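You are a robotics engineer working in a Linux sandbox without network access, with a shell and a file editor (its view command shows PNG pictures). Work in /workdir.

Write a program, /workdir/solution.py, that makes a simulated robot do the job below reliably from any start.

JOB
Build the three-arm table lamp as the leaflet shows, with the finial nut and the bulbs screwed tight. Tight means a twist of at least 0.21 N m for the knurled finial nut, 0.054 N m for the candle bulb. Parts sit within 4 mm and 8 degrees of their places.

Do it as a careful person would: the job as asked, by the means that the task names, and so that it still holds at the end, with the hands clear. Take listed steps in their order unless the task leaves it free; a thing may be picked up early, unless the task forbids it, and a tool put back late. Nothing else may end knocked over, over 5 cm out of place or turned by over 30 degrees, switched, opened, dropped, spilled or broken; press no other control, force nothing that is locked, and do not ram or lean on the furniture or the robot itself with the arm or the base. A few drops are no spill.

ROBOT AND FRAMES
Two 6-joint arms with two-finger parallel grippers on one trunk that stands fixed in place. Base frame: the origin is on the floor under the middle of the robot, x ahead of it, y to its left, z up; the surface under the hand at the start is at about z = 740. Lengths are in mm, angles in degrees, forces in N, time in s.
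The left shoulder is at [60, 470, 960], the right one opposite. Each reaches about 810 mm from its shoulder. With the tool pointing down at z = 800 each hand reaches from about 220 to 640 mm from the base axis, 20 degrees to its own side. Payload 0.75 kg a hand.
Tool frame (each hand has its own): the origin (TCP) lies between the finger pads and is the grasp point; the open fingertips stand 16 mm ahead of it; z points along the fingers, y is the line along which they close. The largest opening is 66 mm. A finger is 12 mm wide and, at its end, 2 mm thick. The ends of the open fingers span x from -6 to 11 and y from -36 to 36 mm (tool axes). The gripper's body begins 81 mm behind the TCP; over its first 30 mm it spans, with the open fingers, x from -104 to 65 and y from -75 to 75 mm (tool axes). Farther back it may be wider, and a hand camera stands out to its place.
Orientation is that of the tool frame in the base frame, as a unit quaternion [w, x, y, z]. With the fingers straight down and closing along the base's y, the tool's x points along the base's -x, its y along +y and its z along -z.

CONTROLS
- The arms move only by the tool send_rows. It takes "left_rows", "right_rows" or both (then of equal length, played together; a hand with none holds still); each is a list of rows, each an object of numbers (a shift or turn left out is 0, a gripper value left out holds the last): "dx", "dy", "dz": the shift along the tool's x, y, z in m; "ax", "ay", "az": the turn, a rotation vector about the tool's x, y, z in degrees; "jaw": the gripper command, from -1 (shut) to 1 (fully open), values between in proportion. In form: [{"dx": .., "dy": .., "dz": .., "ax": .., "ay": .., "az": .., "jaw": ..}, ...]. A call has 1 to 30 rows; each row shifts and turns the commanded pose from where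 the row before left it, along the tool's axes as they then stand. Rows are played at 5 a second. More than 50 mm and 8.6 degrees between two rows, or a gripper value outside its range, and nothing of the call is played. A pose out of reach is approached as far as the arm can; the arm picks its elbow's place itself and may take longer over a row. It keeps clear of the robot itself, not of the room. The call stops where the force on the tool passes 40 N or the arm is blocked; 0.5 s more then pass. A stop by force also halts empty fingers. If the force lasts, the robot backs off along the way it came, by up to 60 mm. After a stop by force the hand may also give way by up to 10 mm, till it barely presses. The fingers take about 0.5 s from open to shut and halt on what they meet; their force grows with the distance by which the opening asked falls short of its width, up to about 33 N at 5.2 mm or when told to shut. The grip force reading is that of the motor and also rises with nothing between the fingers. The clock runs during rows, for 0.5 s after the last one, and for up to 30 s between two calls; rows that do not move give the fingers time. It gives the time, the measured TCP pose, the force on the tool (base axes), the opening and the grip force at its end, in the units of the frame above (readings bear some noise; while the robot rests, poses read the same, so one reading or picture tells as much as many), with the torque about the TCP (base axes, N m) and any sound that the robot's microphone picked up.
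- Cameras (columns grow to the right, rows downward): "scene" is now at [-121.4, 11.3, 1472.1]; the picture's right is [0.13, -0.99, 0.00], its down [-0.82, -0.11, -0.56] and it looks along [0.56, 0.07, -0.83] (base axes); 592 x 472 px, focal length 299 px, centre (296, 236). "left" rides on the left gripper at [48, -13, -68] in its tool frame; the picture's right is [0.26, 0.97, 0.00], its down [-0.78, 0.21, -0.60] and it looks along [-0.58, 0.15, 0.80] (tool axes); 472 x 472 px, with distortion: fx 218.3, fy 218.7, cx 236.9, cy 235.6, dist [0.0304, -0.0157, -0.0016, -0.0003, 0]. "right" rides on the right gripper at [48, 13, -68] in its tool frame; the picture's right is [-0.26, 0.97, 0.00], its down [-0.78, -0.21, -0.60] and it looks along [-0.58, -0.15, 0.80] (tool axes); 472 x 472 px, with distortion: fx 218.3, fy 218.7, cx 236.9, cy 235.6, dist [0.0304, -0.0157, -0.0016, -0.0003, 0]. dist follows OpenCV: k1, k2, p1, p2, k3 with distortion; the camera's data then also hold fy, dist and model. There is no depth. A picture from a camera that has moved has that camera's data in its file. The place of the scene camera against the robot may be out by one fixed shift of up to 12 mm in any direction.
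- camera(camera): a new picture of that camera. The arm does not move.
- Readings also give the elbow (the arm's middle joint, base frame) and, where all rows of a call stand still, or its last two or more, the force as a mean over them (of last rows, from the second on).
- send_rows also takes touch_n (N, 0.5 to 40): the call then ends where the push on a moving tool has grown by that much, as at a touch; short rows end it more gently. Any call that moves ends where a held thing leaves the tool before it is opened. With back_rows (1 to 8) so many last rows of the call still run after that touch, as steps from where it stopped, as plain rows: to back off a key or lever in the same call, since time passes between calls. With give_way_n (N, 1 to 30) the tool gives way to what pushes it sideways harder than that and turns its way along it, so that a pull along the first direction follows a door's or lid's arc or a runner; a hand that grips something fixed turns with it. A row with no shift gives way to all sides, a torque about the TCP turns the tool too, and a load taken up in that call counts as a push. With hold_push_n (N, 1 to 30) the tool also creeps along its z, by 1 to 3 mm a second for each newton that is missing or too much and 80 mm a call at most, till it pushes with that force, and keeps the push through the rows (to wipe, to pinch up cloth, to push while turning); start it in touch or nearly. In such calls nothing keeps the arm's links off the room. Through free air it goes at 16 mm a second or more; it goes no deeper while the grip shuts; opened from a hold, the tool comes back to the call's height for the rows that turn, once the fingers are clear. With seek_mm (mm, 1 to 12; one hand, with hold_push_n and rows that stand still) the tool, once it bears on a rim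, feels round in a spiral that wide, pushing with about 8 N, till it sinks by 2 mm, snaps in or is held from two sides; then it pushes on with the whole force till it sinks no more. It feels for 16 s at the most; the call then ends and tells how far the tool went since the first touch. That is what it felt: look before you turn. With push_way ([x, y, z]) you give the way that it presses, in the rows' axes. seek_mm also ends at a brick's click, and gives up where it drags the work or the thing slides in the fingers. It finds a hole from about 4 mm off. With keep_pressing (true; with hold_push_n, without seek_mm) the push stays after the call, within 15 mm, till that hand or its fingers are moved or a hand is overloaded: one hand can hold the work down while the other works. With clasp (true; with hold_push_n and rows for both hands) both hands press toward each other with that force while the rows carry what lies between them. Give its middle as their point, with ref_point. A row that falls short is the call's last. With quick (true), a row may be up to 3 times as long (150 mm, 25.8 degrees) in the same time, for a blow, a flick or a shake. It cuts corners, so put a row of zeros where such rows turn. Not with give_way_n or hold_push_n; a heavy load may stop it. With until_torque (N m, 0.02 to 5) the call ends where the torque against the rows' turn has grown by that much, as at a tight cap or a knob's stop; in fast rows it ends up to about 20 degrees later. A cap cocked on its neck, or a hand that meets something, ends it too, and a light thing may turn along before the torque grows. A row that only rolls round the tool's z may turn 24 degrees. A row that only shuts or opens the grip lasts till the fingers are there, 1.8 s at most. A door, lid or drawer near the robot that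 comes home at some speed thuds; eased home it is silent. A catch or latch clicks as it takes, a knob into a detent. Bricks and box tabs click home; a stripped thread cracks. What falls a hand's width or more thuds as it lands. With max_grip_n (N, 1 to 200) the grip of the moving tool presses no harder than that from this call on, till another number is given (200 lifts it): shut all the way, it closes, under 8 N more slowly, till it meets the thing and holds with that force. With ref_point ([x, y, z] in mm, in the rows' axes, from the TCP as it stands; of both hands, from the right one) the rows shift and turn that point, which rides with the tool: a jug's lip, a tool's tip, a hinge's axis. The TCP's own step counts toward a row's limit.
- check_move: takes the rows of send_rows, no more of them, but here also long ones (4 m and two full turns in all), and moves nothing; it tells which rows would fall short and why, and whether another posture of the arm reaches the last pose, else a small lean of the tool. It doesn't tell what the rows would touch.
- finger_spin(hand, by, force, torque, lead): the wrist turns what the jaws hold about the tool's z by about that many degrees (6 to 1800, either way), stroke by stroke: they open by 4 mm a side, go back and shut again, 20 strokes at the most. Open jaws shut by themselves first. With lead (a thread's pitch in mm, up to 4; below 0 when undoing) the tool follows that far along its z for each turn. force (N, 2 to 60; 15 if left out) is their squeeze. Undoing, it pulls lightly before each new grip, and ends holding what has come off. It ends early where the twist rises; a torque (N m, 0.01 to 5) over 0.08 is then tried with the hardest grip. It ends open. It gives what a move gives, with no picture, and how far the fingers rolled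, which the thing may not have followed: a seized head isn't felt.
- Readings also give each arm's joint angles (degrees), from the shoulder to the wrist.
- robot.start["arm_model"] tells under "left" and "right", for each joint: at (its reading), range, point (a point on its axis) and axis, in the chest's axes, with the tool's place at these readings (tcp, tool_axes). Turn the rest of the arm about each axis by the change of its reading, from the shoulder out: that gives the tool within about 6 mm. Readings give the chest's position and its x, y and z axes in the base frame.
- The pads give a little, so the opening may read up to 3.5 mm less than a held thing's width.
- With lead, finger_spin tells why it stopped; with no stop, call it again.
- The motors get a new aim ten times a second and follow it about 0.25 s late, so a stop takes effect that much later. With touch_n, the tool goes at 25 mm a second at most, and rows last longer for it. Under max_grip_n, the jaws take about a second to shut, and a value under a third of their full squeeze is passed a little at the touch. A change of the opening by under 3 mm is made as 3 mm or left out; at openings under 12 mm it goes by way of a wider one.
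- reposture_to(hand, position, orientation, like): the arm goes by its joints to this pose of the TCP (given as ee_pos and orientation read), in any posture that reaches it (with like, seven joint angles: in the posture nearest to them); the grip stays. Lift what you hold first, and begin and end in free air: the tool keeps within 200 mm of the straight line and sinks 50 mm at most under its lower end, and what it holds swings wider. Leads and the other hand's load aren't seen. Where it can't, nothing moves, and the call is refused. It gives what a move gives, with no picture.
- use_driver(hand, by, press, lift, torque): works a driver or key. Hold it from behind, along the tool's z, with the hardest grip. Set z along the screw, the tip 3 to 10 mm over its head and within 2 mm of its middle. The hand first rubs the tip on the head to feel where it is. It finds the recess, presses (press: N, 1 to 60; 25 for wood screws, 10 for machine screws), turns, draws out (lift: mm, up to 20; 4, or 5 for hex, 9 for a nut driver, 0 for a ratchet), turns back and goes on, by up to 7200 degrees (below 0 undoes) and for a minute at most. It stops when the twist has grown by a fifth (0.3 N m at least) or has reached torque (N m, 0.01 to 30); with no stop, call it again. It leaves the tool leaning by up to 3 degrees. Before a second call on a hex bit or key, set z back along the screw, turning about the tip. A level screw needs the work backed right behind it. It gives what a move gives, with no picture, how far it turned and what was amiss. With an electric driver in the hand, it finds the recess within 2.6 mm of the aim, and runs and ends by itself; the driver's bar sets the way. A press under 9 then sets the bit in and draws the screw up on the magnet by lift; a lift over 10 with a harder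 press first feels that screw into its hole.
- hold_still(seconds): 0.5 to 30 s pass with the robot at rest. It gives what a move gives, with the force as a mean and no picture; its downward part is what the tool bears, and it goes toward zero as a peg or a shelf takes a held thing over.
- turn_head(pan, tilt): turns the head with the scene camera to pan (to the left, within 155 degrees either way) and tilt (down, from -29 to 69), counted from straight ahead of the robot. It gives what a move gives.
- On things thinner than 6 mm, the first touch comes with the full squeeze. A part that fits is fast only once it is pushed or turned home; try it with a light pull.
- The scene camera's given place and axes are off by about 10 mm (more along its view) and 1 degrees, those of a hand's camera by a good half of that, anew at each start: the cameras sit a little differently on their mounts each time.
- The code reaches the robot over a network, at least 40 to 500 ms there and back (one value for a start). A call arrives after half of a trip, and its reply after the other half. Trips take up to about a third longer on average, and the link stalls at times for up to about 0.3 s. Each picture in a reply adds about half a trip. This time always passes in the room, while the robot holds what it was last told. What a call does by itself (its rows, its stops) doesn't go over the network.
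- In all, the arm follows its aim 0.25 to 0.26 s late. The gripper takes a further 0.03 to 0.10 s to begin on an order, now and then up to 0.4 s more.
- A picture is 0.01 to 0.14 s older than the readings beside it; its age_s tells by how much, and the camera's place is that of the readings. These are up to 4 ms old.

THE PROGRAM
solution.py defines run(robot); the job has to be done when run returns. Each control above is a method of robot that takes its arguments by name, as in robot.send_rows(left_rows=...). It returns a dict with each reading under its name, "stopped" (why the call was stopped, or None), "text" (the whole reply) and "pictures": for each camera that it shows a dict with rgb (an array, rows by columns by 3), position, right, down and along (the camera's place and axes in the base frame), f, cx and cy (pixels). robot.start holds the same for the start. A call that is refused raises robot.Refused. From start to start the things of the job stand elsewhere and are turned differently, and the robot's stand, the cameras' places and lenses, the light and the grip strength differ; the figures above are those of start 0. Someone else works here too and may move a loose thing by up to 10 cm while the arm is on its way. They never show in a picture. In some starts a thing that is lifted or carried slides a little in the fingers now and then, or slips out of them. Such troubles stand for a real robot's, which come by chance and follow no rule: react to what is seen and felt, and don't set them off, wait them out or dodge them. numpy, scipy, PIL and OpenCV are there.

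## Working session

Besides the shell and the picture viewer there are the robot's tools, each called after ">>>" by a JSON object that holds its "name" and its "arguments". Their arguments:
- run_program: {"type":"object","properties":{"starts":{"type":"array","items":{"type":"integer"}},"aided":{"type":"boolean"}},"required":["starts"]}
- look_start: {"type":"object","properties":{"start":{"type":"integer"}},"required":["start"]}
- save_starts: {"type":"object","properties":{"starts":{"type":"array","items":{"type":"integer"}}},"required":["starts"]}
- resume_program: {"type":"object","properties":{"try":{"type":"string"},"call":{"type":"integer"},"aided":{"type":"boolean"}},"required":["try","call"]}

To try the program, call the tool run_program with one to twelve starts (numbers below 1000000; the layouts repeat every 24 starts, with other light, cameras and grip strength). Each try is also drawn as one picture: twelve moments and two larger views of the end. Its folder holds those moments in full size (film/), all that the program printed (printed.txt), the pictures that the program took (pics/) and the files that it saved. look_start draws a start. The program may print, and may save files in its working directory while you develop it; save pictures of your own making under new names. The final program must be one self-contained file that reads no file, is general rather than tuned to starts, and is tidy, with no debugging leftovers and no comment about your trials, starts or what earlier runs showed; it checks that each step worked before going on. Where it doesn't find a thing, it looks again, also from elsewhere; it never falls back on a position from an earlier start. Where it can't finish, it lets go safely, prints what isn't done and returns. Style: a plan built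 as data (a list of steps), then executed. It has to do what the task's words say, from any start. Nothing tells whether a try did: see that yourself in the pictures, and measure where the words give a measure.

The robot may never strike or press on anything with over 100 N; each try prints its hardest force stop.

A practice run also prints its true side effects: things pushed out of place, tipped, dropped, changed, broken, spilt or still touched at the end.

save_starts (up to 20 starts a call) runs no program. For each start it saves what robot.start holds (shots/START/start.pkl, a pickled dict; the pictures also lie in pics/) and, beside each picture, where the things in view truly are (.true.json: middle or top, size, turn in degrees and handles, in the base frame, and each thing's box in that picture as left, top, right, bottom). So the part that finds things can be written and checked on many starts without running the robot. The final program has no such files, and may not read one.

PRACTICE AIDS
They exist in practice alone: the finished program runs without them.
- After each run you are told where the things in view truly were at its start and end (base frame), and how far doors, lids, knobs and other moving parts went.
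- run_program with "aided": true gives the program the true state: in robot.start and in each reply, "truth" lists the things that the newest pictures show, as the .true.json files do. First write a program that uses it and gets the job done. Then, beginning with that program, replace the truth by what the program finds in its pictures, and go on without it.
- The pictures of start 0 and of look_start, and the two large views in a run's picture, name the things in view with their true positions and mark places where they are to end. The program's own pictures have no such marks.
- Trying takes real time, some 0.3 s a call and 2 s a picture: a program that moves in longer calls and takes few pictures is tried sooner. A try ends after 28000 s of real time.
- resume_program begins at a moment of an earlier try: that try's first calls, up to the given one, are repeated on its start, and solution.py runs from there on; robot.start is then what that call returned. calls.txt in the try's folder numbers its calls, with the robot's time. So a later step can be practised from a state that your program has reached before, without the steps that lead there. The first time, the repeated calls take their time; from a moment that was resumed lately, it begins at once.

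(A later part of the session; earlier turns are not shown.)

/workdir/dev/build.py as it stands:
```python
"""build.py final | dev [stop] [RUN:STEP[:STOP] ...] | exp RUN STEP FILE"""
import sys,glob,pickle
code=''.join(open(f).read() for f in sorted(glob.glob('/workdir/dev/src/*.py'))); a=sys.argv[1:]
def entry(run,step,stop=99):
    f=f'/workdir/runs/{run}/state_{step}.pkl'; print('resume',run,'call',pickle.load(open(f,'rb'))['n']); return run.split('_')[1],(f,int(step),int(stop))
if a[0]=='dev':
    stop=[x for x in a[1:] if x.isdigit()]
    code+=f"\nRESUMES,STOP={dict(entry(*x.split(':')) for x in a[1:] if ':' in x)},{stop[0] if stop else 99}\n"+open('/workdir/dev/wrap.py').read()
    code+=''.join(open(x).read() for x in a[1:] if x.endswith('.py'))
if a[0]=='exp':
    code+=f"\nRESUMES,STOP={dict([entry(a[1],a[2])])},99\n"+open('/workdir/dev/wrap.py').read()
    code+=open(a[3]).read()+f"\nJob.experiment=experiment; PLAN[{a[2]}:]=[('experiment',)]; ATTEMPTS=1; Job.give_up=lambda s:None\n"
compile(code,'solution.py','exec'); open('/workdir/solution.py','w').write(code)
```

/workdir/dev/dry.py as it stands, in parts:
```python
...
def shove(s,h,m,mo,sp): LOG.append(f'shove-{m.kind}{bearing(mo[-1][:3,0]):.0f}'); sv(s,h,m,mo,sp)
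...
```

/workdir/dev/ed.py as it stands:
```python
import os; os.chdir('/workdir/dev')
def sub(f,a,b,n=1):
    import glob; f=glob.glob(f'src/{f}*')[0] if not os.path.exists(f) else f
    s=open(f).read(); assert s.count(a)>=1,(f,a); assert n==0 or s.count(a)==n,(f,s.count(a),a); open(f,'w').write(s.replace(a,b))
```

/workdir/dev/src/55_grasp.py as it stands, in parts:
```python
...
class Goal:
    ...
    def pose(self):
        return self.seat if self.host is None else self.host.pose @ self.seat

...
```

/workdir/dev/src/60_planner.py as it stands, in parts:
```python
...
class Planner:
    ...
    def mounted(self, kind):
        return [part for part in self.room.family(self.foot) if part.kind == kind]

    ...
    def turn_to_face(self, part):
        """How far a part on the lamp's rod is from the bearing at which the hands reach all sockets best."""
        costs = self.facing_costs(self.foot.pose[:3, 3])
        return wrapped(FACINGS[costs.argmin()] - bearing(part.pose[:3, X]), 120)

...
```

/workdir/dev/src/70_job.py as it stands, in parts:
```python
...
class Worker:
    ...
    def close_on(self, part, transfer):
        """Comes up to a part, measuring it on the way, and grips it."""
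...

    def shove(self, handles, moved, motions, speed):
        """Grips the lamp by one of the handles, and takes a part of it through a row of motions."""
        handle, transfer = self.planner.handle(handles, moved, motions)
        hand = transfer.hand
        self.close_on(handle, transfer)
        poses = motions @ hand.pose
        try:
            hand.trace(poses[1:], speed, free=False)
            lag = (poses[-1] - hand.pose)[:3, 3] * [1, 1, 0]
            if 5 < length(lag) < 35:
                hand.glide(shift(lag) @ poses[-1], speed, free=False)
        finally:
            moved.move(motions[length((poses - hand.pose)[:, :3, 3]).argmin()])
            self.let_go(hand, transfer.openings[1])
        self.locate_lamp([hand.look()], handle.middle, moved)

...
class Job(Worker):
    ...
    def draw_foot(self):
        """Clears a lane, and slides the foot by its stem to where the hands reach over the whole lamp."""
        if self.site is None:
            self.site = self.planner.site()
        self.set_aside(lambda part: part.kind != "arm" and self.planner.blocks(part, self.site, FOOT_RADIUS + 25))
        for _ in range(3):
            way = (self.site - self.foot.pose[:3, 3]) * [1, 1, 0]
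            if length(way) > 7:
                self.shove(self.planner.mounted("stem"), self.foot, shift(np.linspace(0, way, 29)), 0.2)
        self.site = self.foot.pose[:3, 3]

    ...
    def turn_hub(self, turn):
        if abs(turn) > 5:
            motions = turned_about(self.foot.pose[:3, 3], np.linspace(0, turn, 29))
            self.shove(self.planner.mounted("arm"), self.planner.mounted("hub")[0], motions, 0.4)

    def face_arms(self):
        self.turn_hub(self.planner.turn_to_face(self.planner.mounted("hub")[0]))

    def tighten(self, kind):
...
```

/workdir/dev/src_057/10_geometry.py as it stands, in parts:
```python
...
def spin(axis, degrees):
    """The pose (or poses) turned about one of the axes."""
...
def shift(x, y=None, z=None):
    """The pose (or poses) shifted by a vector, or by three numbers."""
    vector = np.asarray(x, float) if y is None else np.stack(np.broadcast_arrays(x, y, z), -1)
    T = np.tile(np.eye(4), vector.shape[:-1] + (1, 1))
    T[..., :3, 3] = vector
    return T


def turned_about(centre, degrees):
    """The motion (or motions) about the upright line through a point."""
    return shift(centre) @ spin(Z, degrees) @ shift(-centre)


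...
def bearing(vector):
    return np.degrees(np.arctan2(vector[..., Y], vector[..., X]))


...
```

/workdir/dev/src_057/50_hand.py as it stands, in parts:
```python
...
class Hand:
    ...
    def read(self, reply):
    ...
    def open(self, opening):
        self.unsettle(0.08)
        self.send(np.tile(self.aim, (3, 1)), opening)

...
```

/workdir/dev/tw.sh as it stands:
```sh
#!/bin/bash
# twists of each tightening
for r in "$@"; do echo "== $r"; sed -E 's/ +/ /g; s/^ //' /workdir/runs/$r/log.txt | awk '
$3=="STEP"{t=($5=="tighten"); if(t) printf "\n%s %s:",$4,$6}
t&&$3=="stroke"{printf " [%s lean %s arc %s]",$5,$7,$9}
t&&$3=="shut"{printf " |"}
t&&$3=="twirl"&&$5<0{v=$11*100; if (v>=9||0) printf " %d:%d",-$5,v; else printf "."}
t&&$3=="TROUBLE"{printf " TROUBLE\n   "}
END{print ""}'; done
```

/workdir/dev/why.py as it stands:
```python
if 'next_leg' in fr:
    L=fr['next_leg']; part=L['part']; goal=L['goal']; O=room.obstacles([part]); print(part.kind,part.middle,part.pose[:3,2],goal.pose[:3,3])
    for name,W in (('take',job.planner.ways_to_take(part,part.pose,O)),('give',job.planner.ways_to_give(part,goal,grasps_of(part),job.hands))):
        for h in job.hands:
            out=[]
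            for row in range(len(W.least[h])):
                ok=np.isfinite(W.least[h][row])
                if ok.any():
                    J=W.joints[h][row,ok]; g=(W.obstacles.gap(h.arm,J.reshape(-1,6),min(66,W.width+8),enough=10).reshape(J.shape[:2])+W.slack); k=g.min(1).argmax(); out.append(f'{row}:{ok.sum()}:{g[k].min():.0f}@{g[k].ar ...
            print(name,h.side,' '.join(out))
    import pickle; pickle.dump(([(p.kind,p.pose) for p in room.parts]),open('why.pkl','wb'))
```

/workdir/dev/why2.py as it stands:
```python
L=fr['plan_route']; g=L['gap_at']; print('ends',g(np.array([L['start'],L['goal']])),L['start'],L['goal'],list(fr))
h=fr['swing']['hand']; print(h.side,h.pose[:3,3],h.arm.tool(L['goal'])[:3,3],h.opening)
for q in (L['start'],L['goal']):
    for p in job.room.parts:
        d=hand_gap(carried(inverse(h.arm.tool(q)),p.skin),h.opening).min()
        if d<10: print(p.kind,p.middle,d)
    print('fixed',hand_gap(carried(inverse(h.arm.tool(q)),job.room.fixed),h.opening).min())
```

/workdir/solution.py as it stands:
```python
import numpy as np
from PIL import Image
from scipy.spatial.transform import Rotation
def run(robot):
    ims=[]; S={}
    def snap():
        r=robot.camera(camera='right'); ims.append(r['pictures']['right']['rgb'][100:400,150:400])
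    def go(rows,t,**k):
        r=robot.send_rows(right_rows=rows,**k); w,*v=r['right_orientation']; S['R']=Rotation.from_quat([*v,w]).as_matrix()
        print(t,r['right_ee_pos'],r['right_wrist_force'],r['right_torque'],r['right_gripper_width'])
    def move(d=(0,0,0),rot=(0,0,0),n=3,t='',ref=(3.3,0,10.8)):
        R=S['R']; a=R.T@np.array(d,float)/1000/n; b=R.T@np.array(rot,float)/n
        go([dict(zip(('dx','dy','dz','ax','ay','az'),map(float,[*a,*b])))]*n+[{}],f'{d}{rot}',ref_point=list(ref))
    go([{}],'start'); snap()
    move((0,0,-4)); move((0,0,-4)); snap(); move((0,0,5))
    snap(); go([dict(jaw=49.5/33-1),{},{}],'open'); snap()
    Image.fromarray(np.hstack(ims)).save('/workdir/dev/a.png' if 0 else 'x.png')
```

```bash
cd /workdir/dev; export OPENBLAS_NUM_THREADS=1; cat > e13.py <<'E'
exec(open('ed.py').read())
sub('70','''    def shove(self, handles, moved, motions, speed):
        """Grips the lamp by one of the handles, and takes a part of it through a row of motions."""
        handle, transfer = self.planner.handle(handles, moved, motions)
        hand = transfer.hand
        self.close_on(handle, transfer)
        poses = motions @ hand.pose
''','''    def shove(self, handles, moved, way, turn, speed):
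        """Grips the lamp by one of the handles, and takes a part of it along a way and round its rod."""
        def course():
            return shift(np.linspace(np.zeros(3), way, 29)) @ turned_about(self.foot.pose[:3, 3], np.linspace(0, turn, 29))

        handle, transfer = self.planner.handle(handles, moved, course())
        self.close_on(handle, transfer)
        hand, motions = transfer.hand, course()
        poses = motions @ hand.pose
''')
sub('70','''self.foot, shift(np.linspace(0, way, 29)), 0.2)''','''self.foot, way, 0, 0.2)''')
sub('70','''            motions = turned_about(self.foot.pose[:3, 3], np.linspace(0, turn, 29))
            self.shove(self.planner.mounted("arm"), self.planner.mounted("hub")[0], motions, 0.4)
''','''            self.shove(self.planner.mounted("arm"), self.planner.mounted("hub")[0], np.zeros(3), turn, 0.4)
''')
sub('70','''        self.turn_hub(self.planner.turn_to_face(self.planner.mounted("hub")[0]))
''','''        """Turns the hub, which its three arms now keep level, to where the hands reach all sockets."""
        hub = self.planner.mounted("hub")[0]
        self.turn_hub(self.planner.turn_to_face(hub))
        hub.seat = MOUNTS["hub"].seat @ spin(Z, bearing(hub.seat[:3, X]))
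''')
E
python3 e13.py; cat dry.py | head -60; bash tw.sh 057_start46 057_start47 057_start49 057_start50 057_start51 057_start53 057_start55 057_start44 057_start48 057_start54 2>&1 | cut -c1-200 | grep -i "nut\|12" | head -24
```

```text
import lib,sys,time
from lib import *
PIC=dict(rgb=np.zeros((472,472,3),np.uint8),f=218.3,fy=218.7,cx=236.9,cy=235.6,dist=[0.0304,-0.0157,-0.0016,-0.0003,0])
verbose='-v' in sys.argv; LOG=[]
class FakeHand(Hand):
    def __init__(s,robot,side):
        s.side,s.arm=side,Arm(side); s.trim=np.zeros(6); s.lag=np.zeros(13); s.doubt=np.eye(13); s.goal=None; s.puzzled=False; s.force=np.zeros(3); s.motors=SURVEY[-1].copy(); s.aim=s.motors.copy(); s.way=np.zeros(6); s.sag=np.zeros(6); s.opening=66; s.load=s.tracing=s.view=s.way_out=None; s.twist=0; s.clock=0; s.pics=0
    def learn(s): pass
    def send(s,aims,opening=None,**k):
        s.motors=aims[-1].copy(); s.aim=s.motors.copy(); s.clock+=len(aims)*.2+.8
        if opening is not None: s.opening=opening if opening>0 else GRIPS[min(JOB.room.besides([JOB.foot]),key=lambda p:length(carried(p.pose,[0,0,GRIPS[p.kind].height])-carried(s.pose,FINGERTIP-UP*GRIPS[p.kind].depth))).kind].width
        s.twist=-.04-sum(.3 for p in JOB.room.family(JOB.foot) if p.kind in THREADS and not p.tight and p.seat[2,3]<THREADS[p.kind].home+.3)
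    def look(s):
        s.pics+=1; s.clock+=.4; s.view=View(s.arm,PIC,s.joints,s.opening); return s.view
lib.Hand=FakeHand
lib.fit=lambda *a,**k:Fit(np.zeros(6),np.eye(4),.6,.6,300)
lib.best_fit=lib.fit
Worker.note_load=lambda *a:None
Worker.examine=lambda s,h:h.look()
ps=Planner.stroke
def pstroke(s,p):
    r=ps(s,p); LOG.append(f'stroke:{r[0].side[0]}{angle_between(r[1][:3,2],-UP):.0f}/{r[2]}'); return r
Planner.stroke=pstroke
nl=Planner.next_leg
def next_leg(s,part,goal):
    t=time.time(); tr,leg=nl(s,part,goal); held=part.host in s.hands
    if not held:
        lean=angle_between((part.pose@tr.grasp)[:3,2],-UP); LOG.append(f"{part.kind}{'' if leg.host else '>' if leg is goal else '~'}:{tr.hand.side[0]}{lean:.0f}/{tr.cost:.0f}"+(f'[{time.time()-t:.0f}s]' if time.time()-t>3 else ''))
    if verbose: print(part.kind,'held' if held else 'loose',part.middle,'->',leg.pose[:3,3],tr.hand.side,round(tr.cost,1),tr.openings,round(time.time()-t,1))
    return tr,leg
Planner.next_leg=next_leg
Worker.catch_thread=lambda s,h,g:(h.twirl(h.load.pose[:3,3],g.turn,-1),True)[1]
Worker.peck=lambda s,h,g,a:(h.glide(g.tool(h.load,max(g.entry-5,0))),True)[1]
sv=Worker.shove
def shove(s,h,m,mo,sp): LOG.append(f'shove-{m.kind}{bearing(mo[-1][:3,0]):.0f}'); sv(s,h,m,mo,sp)
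Worker.shove=shove
def layout(n):
    if os.path.exists(f'room_{n}.pkl'): return room_of(n)
    j=job_of(sorted(glob.glob(f'/workdir/runs/*_start{n}/state_1.pkl'))[-1].split('/')[-2],1); return j.room,[h.arm.__dict__ for h in j.hands]
ims=[]
for n in map(int,[a for a in sys.argv[2:] if a!='-v']):
    room,arms=layout(n); JOB=job=Job(None); t=time.process_time(); LOG.clear()
    for h,a in zip(job.hands,arms): h.arm.__dict__.update(a)
    job.room=room; job.planner=Planner(room,job.hands); job.foot=job.planner.foot; f0=job.foot.pose[:2,3]; im=None
    for step in PLAN[1:]:
        try: job.regroup(); getattr(job,step[0])(*step[1:])
        except Trouble as e:
            LOG.append(f'FAIL {step} {e}')
            import traceback; tb=e.__traceback__; fr={}
            while tb: fr[tb.tb_frame.f_code.co_name]=tb.tb_frame.f_locals; tb=tb.tb_next
            if verbose: exec(open('why2.py' if 'plan_route' in fr else 'why.py').read())
            break
        if step==('face_arms',): im=topview(room,text=str(n))
    ims.append(im if im is not None else topview(room,text=f'{n} fail'))
    print(n,f0.round(),'->',job.site[:2] if job.site is not None else None,'cpu',round(time.process_time()-t),'sim',round(sum(h.clock for h in job.hands)),'pics',sum(h.pics for h in job.hands),' '.join(LOG),flush=True)
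montage(ims,sys.argv[1],3)
12 nut: [right lean 0 arc 280] |...... |...... |...... |..... 1:9 |...... |...... |..... 1:18 | 1:11 1:24 1:31 1:27 1:13 | 1:33
12 nut: [right lean 0 arc 280] |...... |...... |...... |...... |...... |.... 1:9. |..... 1:20 | 1:24 1:28 1:13 1:12 1:25 |. 1:27 1:15 1:11 1:26 | 1:15 1:21 1:21. 1:23 | 1:11 1:22 1:21. 1:20 | 1:16 1:1
12 nut: [right lean 0 arc 280] |...... |...... |...... |...... |...... |...... |.... 1:11 1:24 | 1:24 1:32 1:17 1:9 1:25 | 1:17 1:23 1:26. 1:21 | 1:19 1:22 1:26 1:11 1:22 | 1:15 1:19 1:27 1:18 1:18 | 
12 nut: [right lean 0 arc 280] |... 1:11.. |...... |...... |...... |...... |...... |..... 1:27 | 1:12 1:25 1:34
12 nut: [right lean 0 arc 280] |...... |...... |...... |...... |...... |.... 1:9. |.... 1:9 1:10 | 1:20 | 1:25 1:36
20 bulb: [left lean 0 arc 280] |...... |...... |...... |..... 1:12 | 1:22
12 nut: [right lean 0 arc 280] |...... |...... |...... |...... |...... |... 1:11.. |..... 1:15 | 1:16 1:17 1:24 1:33
24 bulb: [right lean 0 arc 280] |...... |...... |...... |.... 1:12 | 1:12 1:19
12 nut: [right lean 0 arc 280] |...... |...... |...... |...... |...... |...... |..... 1:30 | 1:32
12 nut: [left lean 0 arc 280] |...... |...... |...... |...... |...... |...... |... 1:11.. |.... 1:26 | 1:25 1:35
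12 nut: [right lean 0 arc 280] |...... |...... |...... |...... |..... 1:9 |...... |.... 1:9 1:18 | 1:21 1:30 1:12 1:23 1:23 | 1:18 1:31 1:17 1:21 1:27 | 1:13 1:39
12 nut: [right lean 0 arc 280] |...... |...... |...... |...... |...... |...... |..... 1:12 | 1:25 | 1:16 1:17 1:20 1:15 1:23 | 1:16 1:18 1:24 1:12 1:15 | 1:22 1:12 1:32 1:10 1:20 | 1:21 1:9 1:25 1:14 
```

```bash
cd /workdir/dev; export OPENBLAS_NUM_THREADS=1; sed -i "s/^def shove(s,h,m,mo,sp):.*/def shove(s,h,m,w,t,sp): LOG.append(f'shove-{m.kind}{t:.0f}'); sv(s,h,m,w,t,sp)/" dry.py; (python3 dry.py a1.png 44 | cut -c1-700) & python3 dry.py a2.png 54 | cut -c1-700; wait; python3 build.py dev
```

```text
44 [497.  75.] -> [374.  40.] cpu 20 sim 1875 pics 270 stem:l45/35 bead:l15/2 cover>:l0/8 shove-foot0 nut>:l23/8 hub:l0/0 arm:r11/9 arm:r41/18 shove-hub-120 arm:r11/10 cover:l8/5 nut:l0/4 stroke:l0/280 pan:l23/6 pan:l0/0 pan:l0/0 sleeve:l22/3 sleeve:l8/1 sleeve:r38/28 bulb:r24/8 stroke:l0/280 bulb:r10/4 stroke:l0/280 bulb:r19/6 stroke:r0/280 shade:l30/4 shade:l7/1 shade:l0/0
54 [512. -58.] -> [ 380. -128.] cpu 42 sim 2091 pics 306 stem~:r22/3 stem:r45/35 bead:l37/6 cover>:r15/9 shove-foot0 sleeve>:r45/16 sleeve>:r8/1 nut~:l37/13 nut>:r0/7 hub:r30/4 arm:r1/6 arm:r1/6 arm:r1/7 cover:r8/9 nut:r0/4 stroke:r0/280 pan:r37/35 pan:l45/38 pan:l7/2 sleeve:r0/0 sleeve:r45/37 sleeve:l45/21 bulb:r26/5 stroke:r0/280 bulb:r20/9 stroke:r0/280 bulb:r19/11 stroke:r0/280 shade~:l0/0 shade:r8/16 shade:l52/8 shade:l22/3
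```

>>> {"name": "run_program", "arguments": {"starts": [56,57,58,59,60,61,62,63,64,65,66,67], "aided": true}}

```text
start 56: the program ran to its end; ended at 2588 s after 1153 calls; force stops 0; side effects: none; picture: runs/060_start56/film.png
truly, at the start (base frame, mm): lamp foot middle [513.0, 0.0, 829.0], turned -90.0 degrees; brass stem middle [330.0, -194.0, 767.0], turned 7.0 degrees; china bead middle [402.0, 80.0, 764.0], turned 67.0 degrees; lamp hub middle [423.0, 150.0, 762.0], turned -90.0 degrees; hub cover middle [361.0, -2.0, 756.0], turned 135.0 degrees; lamp arm middle [383.0, -212.0, 800.0], turned -90.0 degrees; drip pan middle [393.0, 238.0, 755.0], turned -90.0 degrees; candle sleeve middle [500.0, 110.0, 763.0], turned -39.0 degrees; tulip shade middle [396.0, 416.0, 774.0], turned -102.0 degrees; lamp arm middle [478.0, -212.0, 800.0], turned -90.0 degrees; drip pan middle [488.0, 238.0, 755.0], turned -90.0 degrees; candle sleeve middle [578.0, 105.0, 763.0], turned 71.0 degrees; tulip shade middle [424.0, 321.0, 783.0], turned 174.0 degrees; lamp arm middle [573.0, -212.0, 800.0], turned -90.0 degrees; drip pan middle [591.0, 226.0, 755.0], turned 104.0 degrees; candle sleeve middle [587.0, -118.0, 763.0], turned 154.0 degrees
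truly, at the end (base frame, mm): lamp foot middle [381.0, -54.0, 829.0], turned -98.0 degrees; brass stem middle [381.0, -53.0, 803.0], turned 123.0 degrees; china bead middle [381.0, -54.0, 836.0], turned 175.0 degrees; lamp hub middle [381.0, -54.0, 864.0], turned 77.0 degrees; hub cover middle [381.0, -54.0, 892.0], turned -159.0 degrees; lamp arm middle [319.0, -72.0, 883.0], turned -163.0 degrees; drip pan middle [452.0, -123.0, 895.0], turned -96.0 degrees; tulip shade middle [451.0, -124.0, 927.0], turned -1.0 degrees; lamp arm middle [427.0, -99.0, 883.0], turned -45.0 degrees; drip pan middle [285.0, -82.0, 895.0], turned 10.0 degrees; tulip shade middle [285.0, -83.0, 927.0], turned -169.0 degrees; lamp arm middle [399.0, 8.0, 883.0], turned 73.0 degrees; drip pan middle [410.0, 42.0, 895.0], turned -32.0 degrees; tulip shade middle [410.0, 41.0, 927.0], turned 129.0 degrees; knurled finial nut middle [381.0, -54.0, 915.0], turned -110.0 degrees; candle bulb middle [452.0, -124.0, 943.0], turned -73.0 degrees
At draw_foot - the left hand was stopped: stopped in row 8 (left hand): the held thing left the tool; the commanded pose is now the measured one
At mount pan 3 - the left hand was stopped: stopped in row 6 (left hand): the held thing left the tool; the commanded pose is now the measured one
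The lamp is built.

start 57: the program ran to its end; ended at 2617 s after 1104 calls; force stops 0; side effects: none; picture: runs/060_start57/film.png
truly, at the start (base frame, mm): lamp foot middle [413.0, 100.0, 829.0], turned -90.0 degrees; brass stem middle [358.0, -16.0, 767.0], turned -6.0 degrees; china bead middle [273.0, 185.0, 764.0], turned -90.0 degrees; lamp hub middle [323.0, 250.0, 762.0], turned -90.0 degrees; hub cover middle [278.0, 102.0, 756.0], turned 17.0 degrees; lamp arm middle [283.0, -112.0, 800.0], turned -90.0 degrees; drip pan middle [293.0, 338.0, 755.0], turned -90.0 degrees; candle sleeve middle [380.0, 254.0, 763.0], turned -170.0 degrees; tulip shade middle [300.0, 480.0, 779.0], turned 14.0 degrees; lamp arm middle [378.0, -112.0, 800.0], turned -90.0 degrees; drip pan middle [388.0, 338.0, 755.0], turned -90.0 degrees; candle sleeve middle [423.0, 198.0, 763.0], turned -25.0 degrees; tulip shade middle [412.0, 522.0, 774.0], turned 85.0 degrees; lamp arm middle [473.0, -112.0, 800.0], turned -90.0 degrees; drip pan middle [483.0, 338.0, 755.0], turned -90.0 degrees; candle sleeve middle [439.0, -13.0, 763.0], turned -38.0 degrees
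truly, at the end (base frame, mm): lamp foot middle [321.0, 47.0, 829.0], turned -92.0 degrees; brass stem middle [321.0, 47.0, 803.0], turned 5.0 degrees; china bead middle [321.0, 48.0, 836.0], turned -161.0 degrees; lamp hub middle [321.0, 47.0, 864.0], turned 31.0 degrees; hub cover middle [321.0, 47.0, 892.0], turned -80.0 degrees; lamp arm middle [378.0, 78.0, 883.0], turned 27.0 degrees; drip pan middle [236.0, 99.0, 895.0], turned -82.0 degrees; tulip shade middle [327.0, -53.0, 927.0], turned -104.0 degrees; lamp arm middle [325.0, -17.0, 883.0], turned -87.0 degrees; drip pan middle [327.0, -53.0, 895.0], turned -15.0 degrees; tulip shade middle [411.0, 93.0, 927.0], turned 68.0 degrees; lamp arm middle [266.0, 80.0, 883.0], turned 148.0 degrees; drip pan middle [411.0, 94.0, 895.0], turned -130.0 degrees; candle sleeve middle [236.0, 99.0, 907.0], turned -20.0 degrees; tulip shade middle [237.0, 99.0, 927.0], turned -112.0 degrees; knurled finial nut middle [321.0, 48.0, 915.0], turned 122.0 degrees
At mount arm 2 - the right hand was stopped: stopped in row 7 (right hand): the held thing left the tool; the commanded pose is now the measured one
At mount pan 1 - the left hand was stopped: stopped in row 10 (left hand): the held thing left the tool; the commanded pose is now the measured one
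The lamp is built.

start 58: the program ran to its end; ended at 770 s after 364 calls; force stops 0; side effects: lamp arm2 is still touched; picture: runs/060_start58/film.png
truly, at the start (base frame, mm): lamp foot middle [513.0, 50.0, 829.0], turned -90.0 degrees; brass stem middle [354.0, -62.0, 767.0], turned -172.0 degrees; china bead middle [389.0, 177.0, 764.0], turned 91.0 degrees; lamp hub middle [460.0, 162.0, 762.0], turned -90.0 degrees; hub cover middle [379.0, 46.0, 756.0], turned 142.0 degrees; lamp arm middle [383.0, -162.0, 800.0], turned -90.0 degrees; drip pan middle [393.0, 288.0, 755.0], turned -90.0 degrees; candle sleeve middle [509.0, 226.0, 763.0], turned -24.0 degrees; tulip shade middle [358.0, 380.0, 783.0], turned 126.0 degrees; lamp arm middle [478.0, -162.0, 800.0], turned -90.0 degrees; drip pan middle [488.0, 288.0, 755.0], turned -90.0 degrees; candle sleeve middle [580.0, 150.0, 763.0], turned -101.0 degrees; tulip shade middle [671.0, 313.0, 783.0], turned -45.0 degrees; lamp arm middle [573.0, -162.0, 800.0], turned -90.0 degrees; drip pan middle [583.0, 288.0, 755.0], turned -90.0 degrees; candle sleeve middle [513.0, -54.0, 763.0], turned -59.0 degrees
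truly, at the end (base frame, mm): lamp foot middle [378.0, 38.0, 829.0], turned -90.0 degrees; brass stem middle [377.0, 38.0, 803.0], turned -153.0 degrees; china bead middle [378.0, 38.0, 836.0], turned -165.0 degrees; lamp hub middle [378.0, 38.0, 865.0], turned 165.0 degrees; hub cover middle [353.0, 180.0, 756.0], turned 37.0 degrees; lamp arm middle [383.0, -162.0, 800.0], turned -90.0 degrees; drip pan middle [393.0, 288.0, 755.0], turned -90.0 degrees; candle sleeve middle [509.0, 226.0, 763.0], turned -23.0 degrees; tulip shade middle [358.0, 380.0, 783.0], turned 126.0 degrees; lamp arm middle [395.0, -25.0, 880.0], turned -75.0 degrees; drip pan middle [488.0, 288.0, 755.0], turned -90.0 degrees; candle sleeve middle [580.0, 150.0, 763.0], turned -101.0 degrees; tulip shade middle [671.0, 313.0, 783.0], turned -45.0 degrees; lamp arm middle [573.0, -157.0, 824.0], turned -90.0 degrees; drip pan middle [583.0, 288.0, 755.0], turned -90.0 degrees; candle sleeve middle [513.0, -54.0, 763.0], turned -59.0 degrees
At mount hub - the hub isn't where it was
At mount arm 1 - the right hand was stopped: stopped in row 4 (right hand): the held thing left the tool; the commanded pose is now the measured one
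At mount arm 2 - no way to bring the arm to its place
At mount arm 2 - no way to bring the arm to its place
At mount arm 2 - no way to bring the arm to its place
At mount arm 2 - no way to bring the arm to its place
At mount arm 2 - no way to bring the arm to its place
At mount arm 2 - no room to put the arm down
At mount arm 2 - no way to bring the arm to its place
At mount arm 2 - no room to put the arm down

start 59: the program ran to its end; ended at 2573 s after 1167 calls; force stops 0; side effects: none; picture: runs/060_start59/film.png
truly, at the start (base frame, mm): lamp foot middle [523.0, -2.0, 829.0], turned -91.0 degrees; brass stem middle [448.0, -111.0, 767.0], turned 158.0 degrees; china bead middle [398.0, 82.0, 764.0], turned -89.0 degrees; lamp hub middle [513.0, 148.0, 762.0], turned -32.0 degrees; hub cover middle [383.0, 8.0, 756.0], turned -91.0 degrees; lamp arm middle [389.0, -212.0, 800.0], turned -91.0 degrees; drip pan middle [407.0, 238.0, 755.0], turned -91.0 degrees; candle sleeve middle [371.0, 164.0, 763.0], turned 136.0 degrees; tulip shade middle [433.0, 464.0, 774.0], turned -84.0 degrees; lamp arm middle [484.0, -214.0, 800.0], turned -91.0 degrees; drip pan middle [502.0, 236.0, 755.0], turned -91.0 degrees; candle sleeve middle [423.0, -52.0, 763.0], turned -92.0 degrees; tulip shade middle [503.0, 436.0, 767.0], turned -6.0 degrees; lamp arm middle [579.0, -215.0, 800.0], turned -91.0 degrees; drip pan middle [597.0, 235.0, 755.0], turned -91.0 degrees; candle sleeve middle [616.0, -89.0, 763.0], turned -91.0 degrees
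truly, at the end (base frame, mm): lamp foot middle [391.0, -54.0, 829.0], turned -73.0 degrees; brass stem middle [391.0, -53.0, 803.0], turned -148.0 degrees; china bead middle [392.0, -54.0, 836.0], turned 172.0 degrees; lamp hub middle [392.0, -54.0, 864.0], turned -41.0 degrees; hub cover middle [392.0, -54.0, 892.0], turned 5.0 degrees; lamp arm middle [330.0, -71.0, 883.0], turned -165.0 degrees; drip pan middle [465.0, -122.0, 895.0], turned -156.0 degrees; tulip shade middle [465.0, -121.0, 927.0], turned -37.0 degrees; lamp arm middle [405.0, 9.0, 883.0], turned 78.0 degrees; drip pan middle [296.0, -80.0, 894.0], turned -156.0 degrees; tulip shade middle [414.0, 44.0, 927.0], turned -92.0 degrees; lamp arm middle [439.0, -98.0, 883.0], turned -44.0 degrees; drip pan middle [413.0, 44.0, 895.0], turned -28.0 degrees; tulip shade middle [295.0, -81.0, 926.0], turned -164.0 degrees; knurled finial nut middle [391.0, -54.0, 915.0], turned 162.0 degrees; candle bulb middle [412.0, 45.0, 943.0], turned 178.0 degrees
The lamp is built.

start 60: the program ran to its end; ended at 2264 s after 1080 calls; force stops 0; side effects: none; picture: runs/060_start60/film.png
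truly, at the start (base frame, mm): lamp foot middle [423.0, -97.0, 829.0], turned -90.0 degrees; brass stem middle [368.0, -206.0, 767.0], turned 36.0 degrees; china bead middle [305.0, -19.0, 764.0], turned 91.0 degrees; lamp hub middle [334.0, 53.0, 762.0], turned -90.0 degrees; hub cover middle [285.0, -136.0, 756.0], turned 159.0 degrees; lamp arm middle [292.0, -309.0, 800.0], turned -90.0 degrees; drip pan middle [304.0, 141.0, 755.0], turned -90.0 degrees; candle sleeve middle [399.0, 75.0, 763.0], turned -92.0 degrees; tulip shade middle [306.0, 252.0, 783.0], turned -112.0 degrees; lamp arm middle [387.0, -309.0, 800.0], turned -90.0 degrees; drip pan middle [399.0, 141.0, 755.0], turned -90.0 degrees; candle sleeve middle [518.0, -18.0, 763.0], turned -90.0 degrees; tulip shade middle [444.0, 230.0, 783.0], turned 23.0 degrees; lamp arm middle [482.0, -310.0, 800.0], turned -90.0 degrees; drip pan middle [494.0, 140.0, 755.0], turned -90.0 degrees; candle sleeve middle [464.0, -228.0, 763.0], turned 172.0 degrees
truly, at the end (base frame, mm): lamp foot middle [323.0, -106.0, 829.0], turned -91.0 degrees; brass stem middle [322.0, -105.0, 803.0], turned 125.0 degrees; china bead middle [323.0, -105.0, 836.0], turned 160.0 degrees; lamp hub middle [322.0, -105.0, 864.0], turned -123.0 degrees; hub cover middle [322.0, -105.0, 892.0], turned -165.0 degrees; lamp arm middle [287.0, -160.0, 883.0], turned -123.0 degrees; drip pan middle [422.0, -116.0, 895.0], turned 5.0 degrees; tulip shade middle [269.0, -191.0, 927.0], turned -87.0 degrees; lamp arm middle [386.0, -112.0, 883.0], turned -7.0 degrees; drip pan middle [282.0, -14.0, 894.0], turned -133.0 degrees; candle sleeve middle [281.0, -15.0, 906.0], turned -158.0 degrees; tulip shade middle [424.0,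 -117.0, 927.0], turned -75.0 degrees; lamp arm middle [296.0, -47.0, 883.0], turned 113.0 degrees; drip pan middle [268.0, -191.0, 895.0], turned -153.0 degrees; tulip shade middle [281.0, -15.0, 926.0], turned -5.0 degrees; knurled finial nut middle [323.0, -106.0, 915.0], turned 155.0 degrees
At draw_foot - the right hand was stopped: stopped in row 7 (right hand): the held thing left the tool; the commanded pose is now the measured one
At draw_foot - the cover isn't where it was
The lamp is built.

start 61: the program ran to its end; ended at 2486 s after 1133 calls; force stops 2, the hardest at 40 N; side effects: none; picture: runs/060_start61/film.png
truly, at the start (base frame, mm): lamp foot middle [461.0, -8.0, 829.0], turned -90.0 degrees; brass stem middle [277.0, -117.0, 767.0], turned 124.0 degrees; china bead middle [321.0, 78.0, 764.0], turned -90.0 degrees; lamp hub middle [371.0, 143.0, 762.0], turned -90.0 degrees; hub cover middle [323.0, -11.0, 756.0], turned 122.0 degrees; lamp arm middle [330.0, -219.0, 800.0], turned -90.0 degrees; drip pan middle [325.0, 240.0, 755.0], turned 121.0 degrees; candle sleeve middle [439.0, 90.0, 763.0], turned 109.0 degrees; tulip shade middle [309.0, 433.0, 767.0], turned -172.0 degrees; lamp arm middle [425.0, -220.0, 800.0], turned -90.0 degrees; drip pan middle [436.0, 231.0, 755.0], turned -90.0 degrees; candle sleeve middle [556.0, 72.0, 763.0], turned -90.0 degrees; tulip shade middle [423.0, 419.0, 774.0], turned -159.0 degrees; lamp arm middle [520.0, -220.0, 800.0], turned -90.0 degrees; drip pan middle [519.0, 227.0, 755.0], turned -37.0 degrees; candle sleeve middle [561.0, -113.0, 763.0], turned -170.0 degrees
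truly, at the end (base frame, mm): lamp foot middle [359.0, -42.0, 829.0], turned -78.0 degrees; brass stem middle [360.0, -42.0, 803.0], turned 143.0 degrees; china bead middle [359.0, -42.0, 836.0], turned -93.0 degrees; lamp hub middle [359.0, -42.0, 864.0], turned -16.0 degrees; hub cover middle [359.0, -42.0, 892.0], turned 166.0 degrees; lamp arm middle [420.0, -63.0, 883.0], turned -20.0 degrees; drip pan middle [454.0, -76.0, 895.0], turned -69.0 degrees; tulip shade middle [454.0, -78.0, 927.0], turned -72.0 degrees; lamp arm middle [313.0, -87.0, 883.0], turned -136.0 degrees; drip pan middle [341.0, 56.0, 894.0], turned -45.0 degrees; tulip shade middle [288.0, -113.0, 927.0], turned -59.0 degrees; lamp arm middle [348.0, 21.0, 883.0], turned 99.0 degrees; drip pan middle [288.0, -113.0, 895.0], turned -139.0 degrees; tulip shade middle [342.0, 55.0, 927.0], turned 56.0 degrees; knurled finial nut middle [359.0, -42.0, 915.0], turned -129.0 degrees; candle bulb middle [288.0, -112.0, 943.0], turned -148.0 degrees
At mount pan 1 - the left hand was stopped: stopped in row 4 (left hand): the held thing left the tool; the commanded pose is now the measured one
The lamp is built.

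start 62: the program ran to its end; ended at 2441 s after 1147 calls; force stops 0; side effects: none; picture: runs/060_start62/film.png
truly, at the start (base frame, mm): lamp foot middle [493.0, -90.0, 829.0], turned -89.0 degrees; brass stem middle [373.0, -120.0, 767.0], turned -90.0 degrees; china bead middle [405.0, 28.0, 764.0], turned -84.0 degrees; lamp hub middle [423.0, 100.0, 762.0], turned -90.0 degrees; hub cover middle [373.0, -42.0, 756.0], turned -90.0 degrees; lamp arm middle [383.0, -262.0, 800.0], turned -90.0 degrees; drip pan middle [332.0, 247.0, 755.0], turned 81.0 degrees; candle sleeve middle [533.0, 94.0, 763.0], turned 87.0 degrees; tulip shade middle [367.0, 375.0, 774.0], turned 98.0 degrees; lamp arm middle [478.0, -262.0, 800.0], turned -90.0 degrees; drip pan middle [488.0, 188.0, 755.0], turned -90.0 degrees; candle sleeve middle [501.0, 20.0, 763.0], turned 172.0 degrees; tulip shade middle [556.0, 336.0, 778.0], turned -82.0 degrees; lamp arm middle [573.0, -262.0, 800.0], turned -90.0 degrees; drip pan middle [583.0, 188.0, 755.0], turned -90.0 degrees; candle sleeve middle [332.0, -179.0, 763.0], turned -90.0 degrees
truly, at the end (base frame, mm): lamp foot middle [369.0, -47.0, 829.0], turned -76.0 degrees; brass stem middle [369.0, -47.0, 803.0], turned 63.0 degrees; lamp hub middle [369.0, -47.0, 864.0], turned -43.0 degrees; hub cover middle [369.0, -47.0, 892.0], turned -143.0 degrees; lamp arm middle [308.0, -66.0, 883.0], turned -163.0 degrees; drip pan middle [273.0, -76.0, 895.0], turned -141.0 degrees; tulip shade middle [398.0, 49.0, 927.0], turned -99.0 degrees; lamp arm middle [387.0, 15.0, 883.0], turned 73.0 degrees; drip pan middle [442.0, -117.0, 895.0], turned -145.0 degrees; tulip shade middle [443.0,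 -118.0, 927.0], turned 155.0 degrees; lamp arm middle [416.0, -91.0, 883.0], turned -44.0 degrees; drip pan middle [398.0, 49.0, 895.0], turned 94.0 degrees; tulip shade middle [272.0, -76.0, 927.0], turned -123.0 degrees; knurled finial nut middle [369.0, -47.0, 915.0], turned 104.0 degrees; candle bulb middle [398.0, 49.0, 943.0], turned 125.0 degrees; candle bulb middle [273.0, -76.0, 943.0], turned 144.0 degrees
At mount stem - the shade isn't to be found
At mount cover - the left hand was stopped: stopped in row 4 (left hand): the held thing left the tool; the commanded pose is now the measured one
The lamp is built.

start 63: the program ran to its end; ended at 2632 s after 1039 calls; force stops 0; side effects: none; picture: runs/060_start63/film.png
truly, at the start (base frame, mm): lamp foot middle [513.0, 50.0, 829.0], turned -90.0 degrees; brass stem middle [348.0, 185.0, 767.0], turned -64.0 degrees; china bead middle [375.0, 117.0, 764.0], turned 5.0 degrees; lamp hub middle [423.0, 200.0, 762.0], turned -90.0 degrees; hub cover middle [391.0, 43.0, 756.0], turned -144.0 degrees; lamp arm middle [383.0, -162.0, 800.0], turned -90.0 degrees; drip pan middle [393.0, 288.0, 755.0], turned -90.0 degrees; candle sleeve middle [510.0, 150.0, 763.0], turned -80.0 degrees; tulip shade middle [375.0, 467.0, 774.0], turned -156.0 degrees; lamp arm middle [478.0, -162.0, 800.0], turned -90.0 degrees; drip pan middle [488.0, 288.0, 755.0], turned -90.0 degrees; candle sleeve middle [608.0, 130.0, 763.0], turned -90.0 degrees; tulip shade middle [423.0, 365.0, 783.0], turned 157.0 degrees; lamp arm middle [573.0, -162.0, 800.0], turned -90.0 degrees; drip pan middle [583.0, 288.0, 755.0], turned -90.0 degrees; candle sleeve middle [636.0, -192.0, 763.0], turned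 19.0 degrees
truly, at the end (base frame, mm): lamp foot middle [378.0, 47.0, 829.0], turned -83.0 degrees; brass stem middle [377.0, 47.0, 803.0], turned -64.0 degrees; lamp hub middle [378.0, 47.0, 864.0], turned -75.0 degrees; hub cover middle [378.0, 47.0, 892.0], turned 12.0 degrees; lamp arm middle [424.0, 92.0, 883.0], turned 45.0 degrees; drip pan middle [449.0, 117.0, 895.0], turned -147.0 degrees; tulip shade middle [404.0, -50.0, 927.0], turned 176.0 degrees; lamp arm middle [316.0, 66.0, 883.0], turned 161.0 degrees; drip pan middle [403.0, -49.0, 895.0], turned -136.0 degrees; candle sleeve middle [283.0, 78.0, 906.0], turned -11.0 degrees; tulip shade middle [450.0, 117.0, 927.0], turned 72.0 degrees; lamp arm middle [394.0, -16.0, 883.0], turned -75.0 degrees; drip pan middle [283.0, 78.0, 894.0], turned 95.0 degrees; tulip shade middle [285.0, 79.0, 926.0], turned 117.0 degrees; knurled finial nut middle [378.0, 47.0, 915.0], turned 163.0 degrees; candle bulb middle [449.0, 117.0, 943.0], turned 92.0 degrees
The lamp is built.

start 64: the program ran to its end; ended at 2440 s after 1148 calls; force stops 0; side effects: none; picture: runs/060_start64/film.png
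truly, at the start (base frame, mm): lamp foot middle [513.0, 0.0, 829.0], turned -90.0 degrees; brass stem middle [406.0, -104.0, 767.0], turned -128.0 degrees; china bead middle [377.0, 119.0, 764.0], turned 36.0 degrees; lamp hub middle [457.0, 159.0, 762.0], turned -178.0 degrees; hub cover middle [378.0, 19.0, 756.0], turned -109.0 degrees; lamp arm middle [383.0, -212.0, 800.0], turned -90.0 degrees; drip pan middle [329.0, 268.0, 755.0], turned 35.0 degrees; candle sleeve middle [611.0, 14.0, 763.0], turned -164.0 degrees; tulip shade middle [341.0, 401.0, 774.0], turned 170.0 degrees; lamp arm middle [478.0, -212.0, 800.0], turned -90.0 degrees; drip pan middle [472.0, 238.0, 755.0], turned 93.0 degrees; candle sleeve middle [608.0, 80.0, 763.0], turned -90.0 degrees; tulip shade middle [448.0, 420.0, 774.0], turned -70.0 degrees; lamp arm middle [573.0, -212.0, 800.0], turned -90.0 degrees; drip pan middle [550.0, 240.0, 755.0], turned -104.0 degrees; candle sleeve middle [531.0, -109.0, 763.0], turned 100.0 degrees
truly, at the end (base frame, mm): lamp foot middle [381.0, -57.0, 829.0], turned -83.0 degrees; brass stem middle [380.0, -57.0, 803.0], turned -46.0 degrees; china bead middle [381.0, -57.0, 836.0], turned -176.0 degrees; lamp hub middle [380.0, -57.0, 864.0], turned 87.0 degrees; hub cover middle [381.0, -57.0, 892.0], turned -93.0 degrees; lamp arm middle [388.0, 7.0, 883.0], turned 82.0 degrees; drip pan middle [465.0, -112.0, 895.0], turned -117.0 degrees; tulip shade middle [466.0, -113.0, 927.0], turned 68.0 degrees; lamp arm middle [434.0, -92.0, 883.0], turned -33.0 degrees; drip pan middle [288.0, -96.0, 895.0], turned -125.0 degrees; tulip shade middle [288.0, -96.0, 927.0], turned 133.0 degrees; lamp arm middle [321.0, -82.0, 883.0], turned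 -158.0 degrees; drip pan middle [393.0, 44.0, 894.0], turned 30.0 degrees; tulip shade middle [393.0, 44.0, 926.0], turned -78.0 degrees; knurled finial nut middle [381.0, -57.0, 915.0], turned 104.0 degrees; candle bulb middle [393.0, 43.0, 943.0], turned -138.0 degrees
The lamp is built.

start 65: the program ran to its end; ended at 2610 s after 1202 calls; force stops 0; side effects: none; picture: runs/060_start65/film.png
truly, at the start (base frame, mm): lamp foot middle [528.0, 41.0, 829.0], turned -90.0 degrees; brass stem middle [394.0, -67.0, 767.0], turned -89.0 degrees; china bead middle [423.0, 110.0, 764.0], turned 79.0 degrees; lamp hub middle [437.0, 191.0, 762.0], turned -90.0 degrees; hub cover middle [400.0, 41.0, 756.0], turned 65.0 degrees; lamp arm middle [399.0, -171.0, 800.0], turned -90.0 degrees; drip pan middle [407.0, 279.0, 755.0], turned -90.0 degrees; candle sleeve middle [571.0, 207.0, 763.0], turned 173.0 degrees; tulip shade middle [406.0, 365.0, 783.0], turned -90.0 degrees; lamp arm middle [494.0, -171.0, 800.0], turned -90.0 degrees; drip pan middle [502.0, 279.0, 755.0], turned -90.0 degrees; candle sleeve middle [622.0, 122.0, 763.0], turned -90.0 degrees; tulip shade middle [366.0, 492.0, 774.0], turned -150.0 degrees; lamp arm middle [589.0, -171.0, 800.0], turned -90.0 degrees; drip pan middle [597.0, 279.0, 755.0], turned -90.0 degrees; candle sleeve middle [533.0, -74.0, 763.0], turned -46.0 degrees
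truly, at the end (base frame, mm): lamp foot middle [386.0, -30.0, 829.0], turned -67.0 degrees; brass stem middle [386.0, -31.0, 803.0], turned -68.0 degrees; lamp hub middle [386.0, -30.0, 864.0], turned -54.0 degrees; hub cover middle [386.0, -30.0, 892.0], turned -27.0 degrees; lamp arm middle [422.0, -83.0, 883.0], turned -57.0 degrees; drip pan middle [442.0, -114.0, 895.0], turned -166.0 degrees; tulip shade middle [430.0, 61.0, 927.0], turned 97.0 degrees; lamp arm middle [413.0, 29.0, 883.0], turned 65.0 degrees; drip pan middle [429.0, 61.0, 895.0], turned -97.0 degrees; tulip shade middle [442.0, -115.0, 927.0], turned -166.0 degrees; lamp arm middle [322.0, -33.0, 883.0], turned -178.0 degrees; drip pan middle [286.0, -35.0, 894.0], turned -113.0 degrees; tulip shade middle [287.0, -36.0, 926.0], turned -137.0 degrees; knurled finial nut middle [386.0, -30.0, 915.0], turned -62.0 degrees; candle bulb middle [286.0, -34.0, 943.0], turned -109.0 degrees; candle bulb middle [441.0, -114.0, 943.0], turned -88.0 degrees
At make_room - the left hand was stopped: stopped in row 12 (left hand): the held thing left the tool; the commanded pose is now the measured one
At mount arm 3 - the right hand was stopped: stopped in row 7 (right hand): the held thing left the tool; the commanded pose is now the measured one
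The lamp is built.

start 66: the program ran to its end; ended at 2348 s after 1044 calls; force stops 0; side effects: none; picture: runs/060_start66/film.png
truly, at the start (base frame, mm): lamp foot middle [456.0, 44.0, 829.0], turned -90.0 degrees; brass stem middle [282.0, -19.0, 767.0], turned -11.0 degrees; china bead middle [316.0, 129.0, 764.0], turned -90.0 degrees; lamp hub middle [384.0, 158.0, 762.0], turned -3.0 degrees; hub cover middle [316.0, 52.0, 756.0], turned -90.0 degrees; lamp arm middle [326.0, -168.0, 800.0], turned -90.0 degrees; drip pan middle [336.0, 282.0, 755.0], turned -90.0 degrees; candle sleeve middle [502.0, 143.0, 763.0], turned -62.0 degrees; tulip shade middle [324.0, 365.0, 783.0], turned 70.0 degrees; lamp arm middle [421.0, -168.0, 800.0], turned -90.0 degrees; drip pan middle [431.0, 282.0, 755.0], turned -90.0 degrees; candle sleeve middle [479.0, 207.0, 763.0], turned -81.0 degrees; tulip shade middle [363.0, 463.0, 774.0], turned -53.0 degrees; lamp arm middle [516.0, -169.0, 800.0], turned -90.0 degrees; drip pan middle [526.0, 282.0, 755.0], turned -90.0 degrees; candle sleeve middle [402.0, -88.0, 763.0], turned -177.0 degrees
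truly, at the end (base frame, mm): lamp foot middle [331.0, 28.0, 829.0], turned -87.0 degrees; brass stem middle [331.0, 28.0, 803.0], turned 65.0 degrees; china bead middle [331.0, 28.0, 836.0], turned -103.0 degrees; lamp hub middle [332.0, 28.0, 864.0], turned 164.0 degrees; hub cover middle [331.0, 27.0, 892.0], turned -86.0 degrees; lamp arm middle [347.0, -35.0, 883.0], turned -76.0 degrees; drip pan middle [406.0, 94.0, 895.0], turned -29.0 degrees; candle sleeve middle [236.0, 53.0, 907.0], turned -68.0 degrees; tulip shade middle [357.0, -70.0, 927.0], turned -96.0 degrees; lamp arm middle [270.0, 44.0, 883.0], turned 165.0 degrees; drip pan middle [357.0, -70.0, 895.0], turned 74.0 degrees; tulip shade middle [237.0, 52.0, 927.0], turned 162.0 degrees; lamp arm middle [380.0, 70.0, 883.0], turned 41.0 degrees; drip pan middle [236.0, 53.0, 895.0], turned 76.0 degrees; tulip shade middle [405.0, 93.0, 927.0], turned -159.0 degrees; knurled finial nut middle [331.0, 28.0, 915.0], turned 94.0 degrees
The lamp is built.

start 67: the program ran to its end; ended at 2372 s after 1011 calls; force stops 0; side effects: none; picture: runs/060_start67/film.png
truly, at the start (base frame, mm): lamp foot middle [462.0, -79.0, 829.0], turned -162.0 degrees; brass stem middle [390.0, -212.0, 767.0], turned -107.0 degrees; china bead middle [343.0, -4.0, 764.0], turned -91.0 degrees; lamp hub middle [338.0, 70.0, 762.0], turned -18.0 degrees; hub cover middle [342.0, -81.0, 756.0], turned -91.0 degrees; lamp arm middle [349.0, -301.0, 800.0], turned -91.0 degrees; drip pan middle [366.0, 149.0, 755.0], turned -91.0 degrees; candle sleeve middle [484.0, 59.0, 763.0], turned -91.0 degrees; tulip shade middle [339.0, 293.0, 779.0], turned 40.0 degrees; lamp arm middle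 [444.0, -303.0, 800.0], turned -91.0 degrees; drip pan middle [461.0, 147.0, 755.0], turned -91.0 degrees; candle sleeve middle [578.0, -13.0, 763.0], turned -91.0 degrees; tulip shade middle [469.0, 255.0, 783.0], turned 116.0 degrees; lamp arm middle [539.0, -304.0, 800.0], turned -91.0 degrees; drip pan middle [556.0, 146.0, 755.0], turned -91.0 degrees; candle sleeve middle [489.0, -204.0, 763.0], turned 119.0 degrees
truly, at the end (base frame, mm): lamp foot middle [362.0, -135.0, 829.0], turned -158.0 degrees; brass stem middle [362.0, -135.0, 803.0], turned -35.0 degrees; china bead middle [362.0, -134.0, 836.0], turned -9.0 degrees; lamp hub middle [362.0, -134.0, 864.0], turned -130.0 degrees; hub cover middle [362.0, -135.0, 892.0], turned 147.0 degrees; lamp arm middle [425.0, -149.0, 883.0], turned -14.0 degrees; drip pan middle [460.0, -157.0, 895.0], turned -87.0 degrees; tulip shade middle [298.0, -211.0, 927.0], turned -98.0 degrees; lamp arm middle [343.0, -73.0, 883.0], turned 106.0 degrees; drip pan middle [298.0, -211.0, 895.0], turned -157.0 degrees; tulip shade middle [335.0, -38.0, 927.0], turned -42.0 degrees; lamp arm middle [321.0, -184.0, 883.0], turned -130.0 degrees; drip pan middle [334.0, -39.0, 895.0], turned -94.0 degrees; tulip shade middle [459.0, -158.0, 927.0], turned -103.0 degrees; knurled finial nut middle [362.0, -135.0, 915.0], turned -178.0 degrees; candle bulb middle [460.0, -157.0, 943.0], turned -64.0 degrees
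The lamp is built.
```

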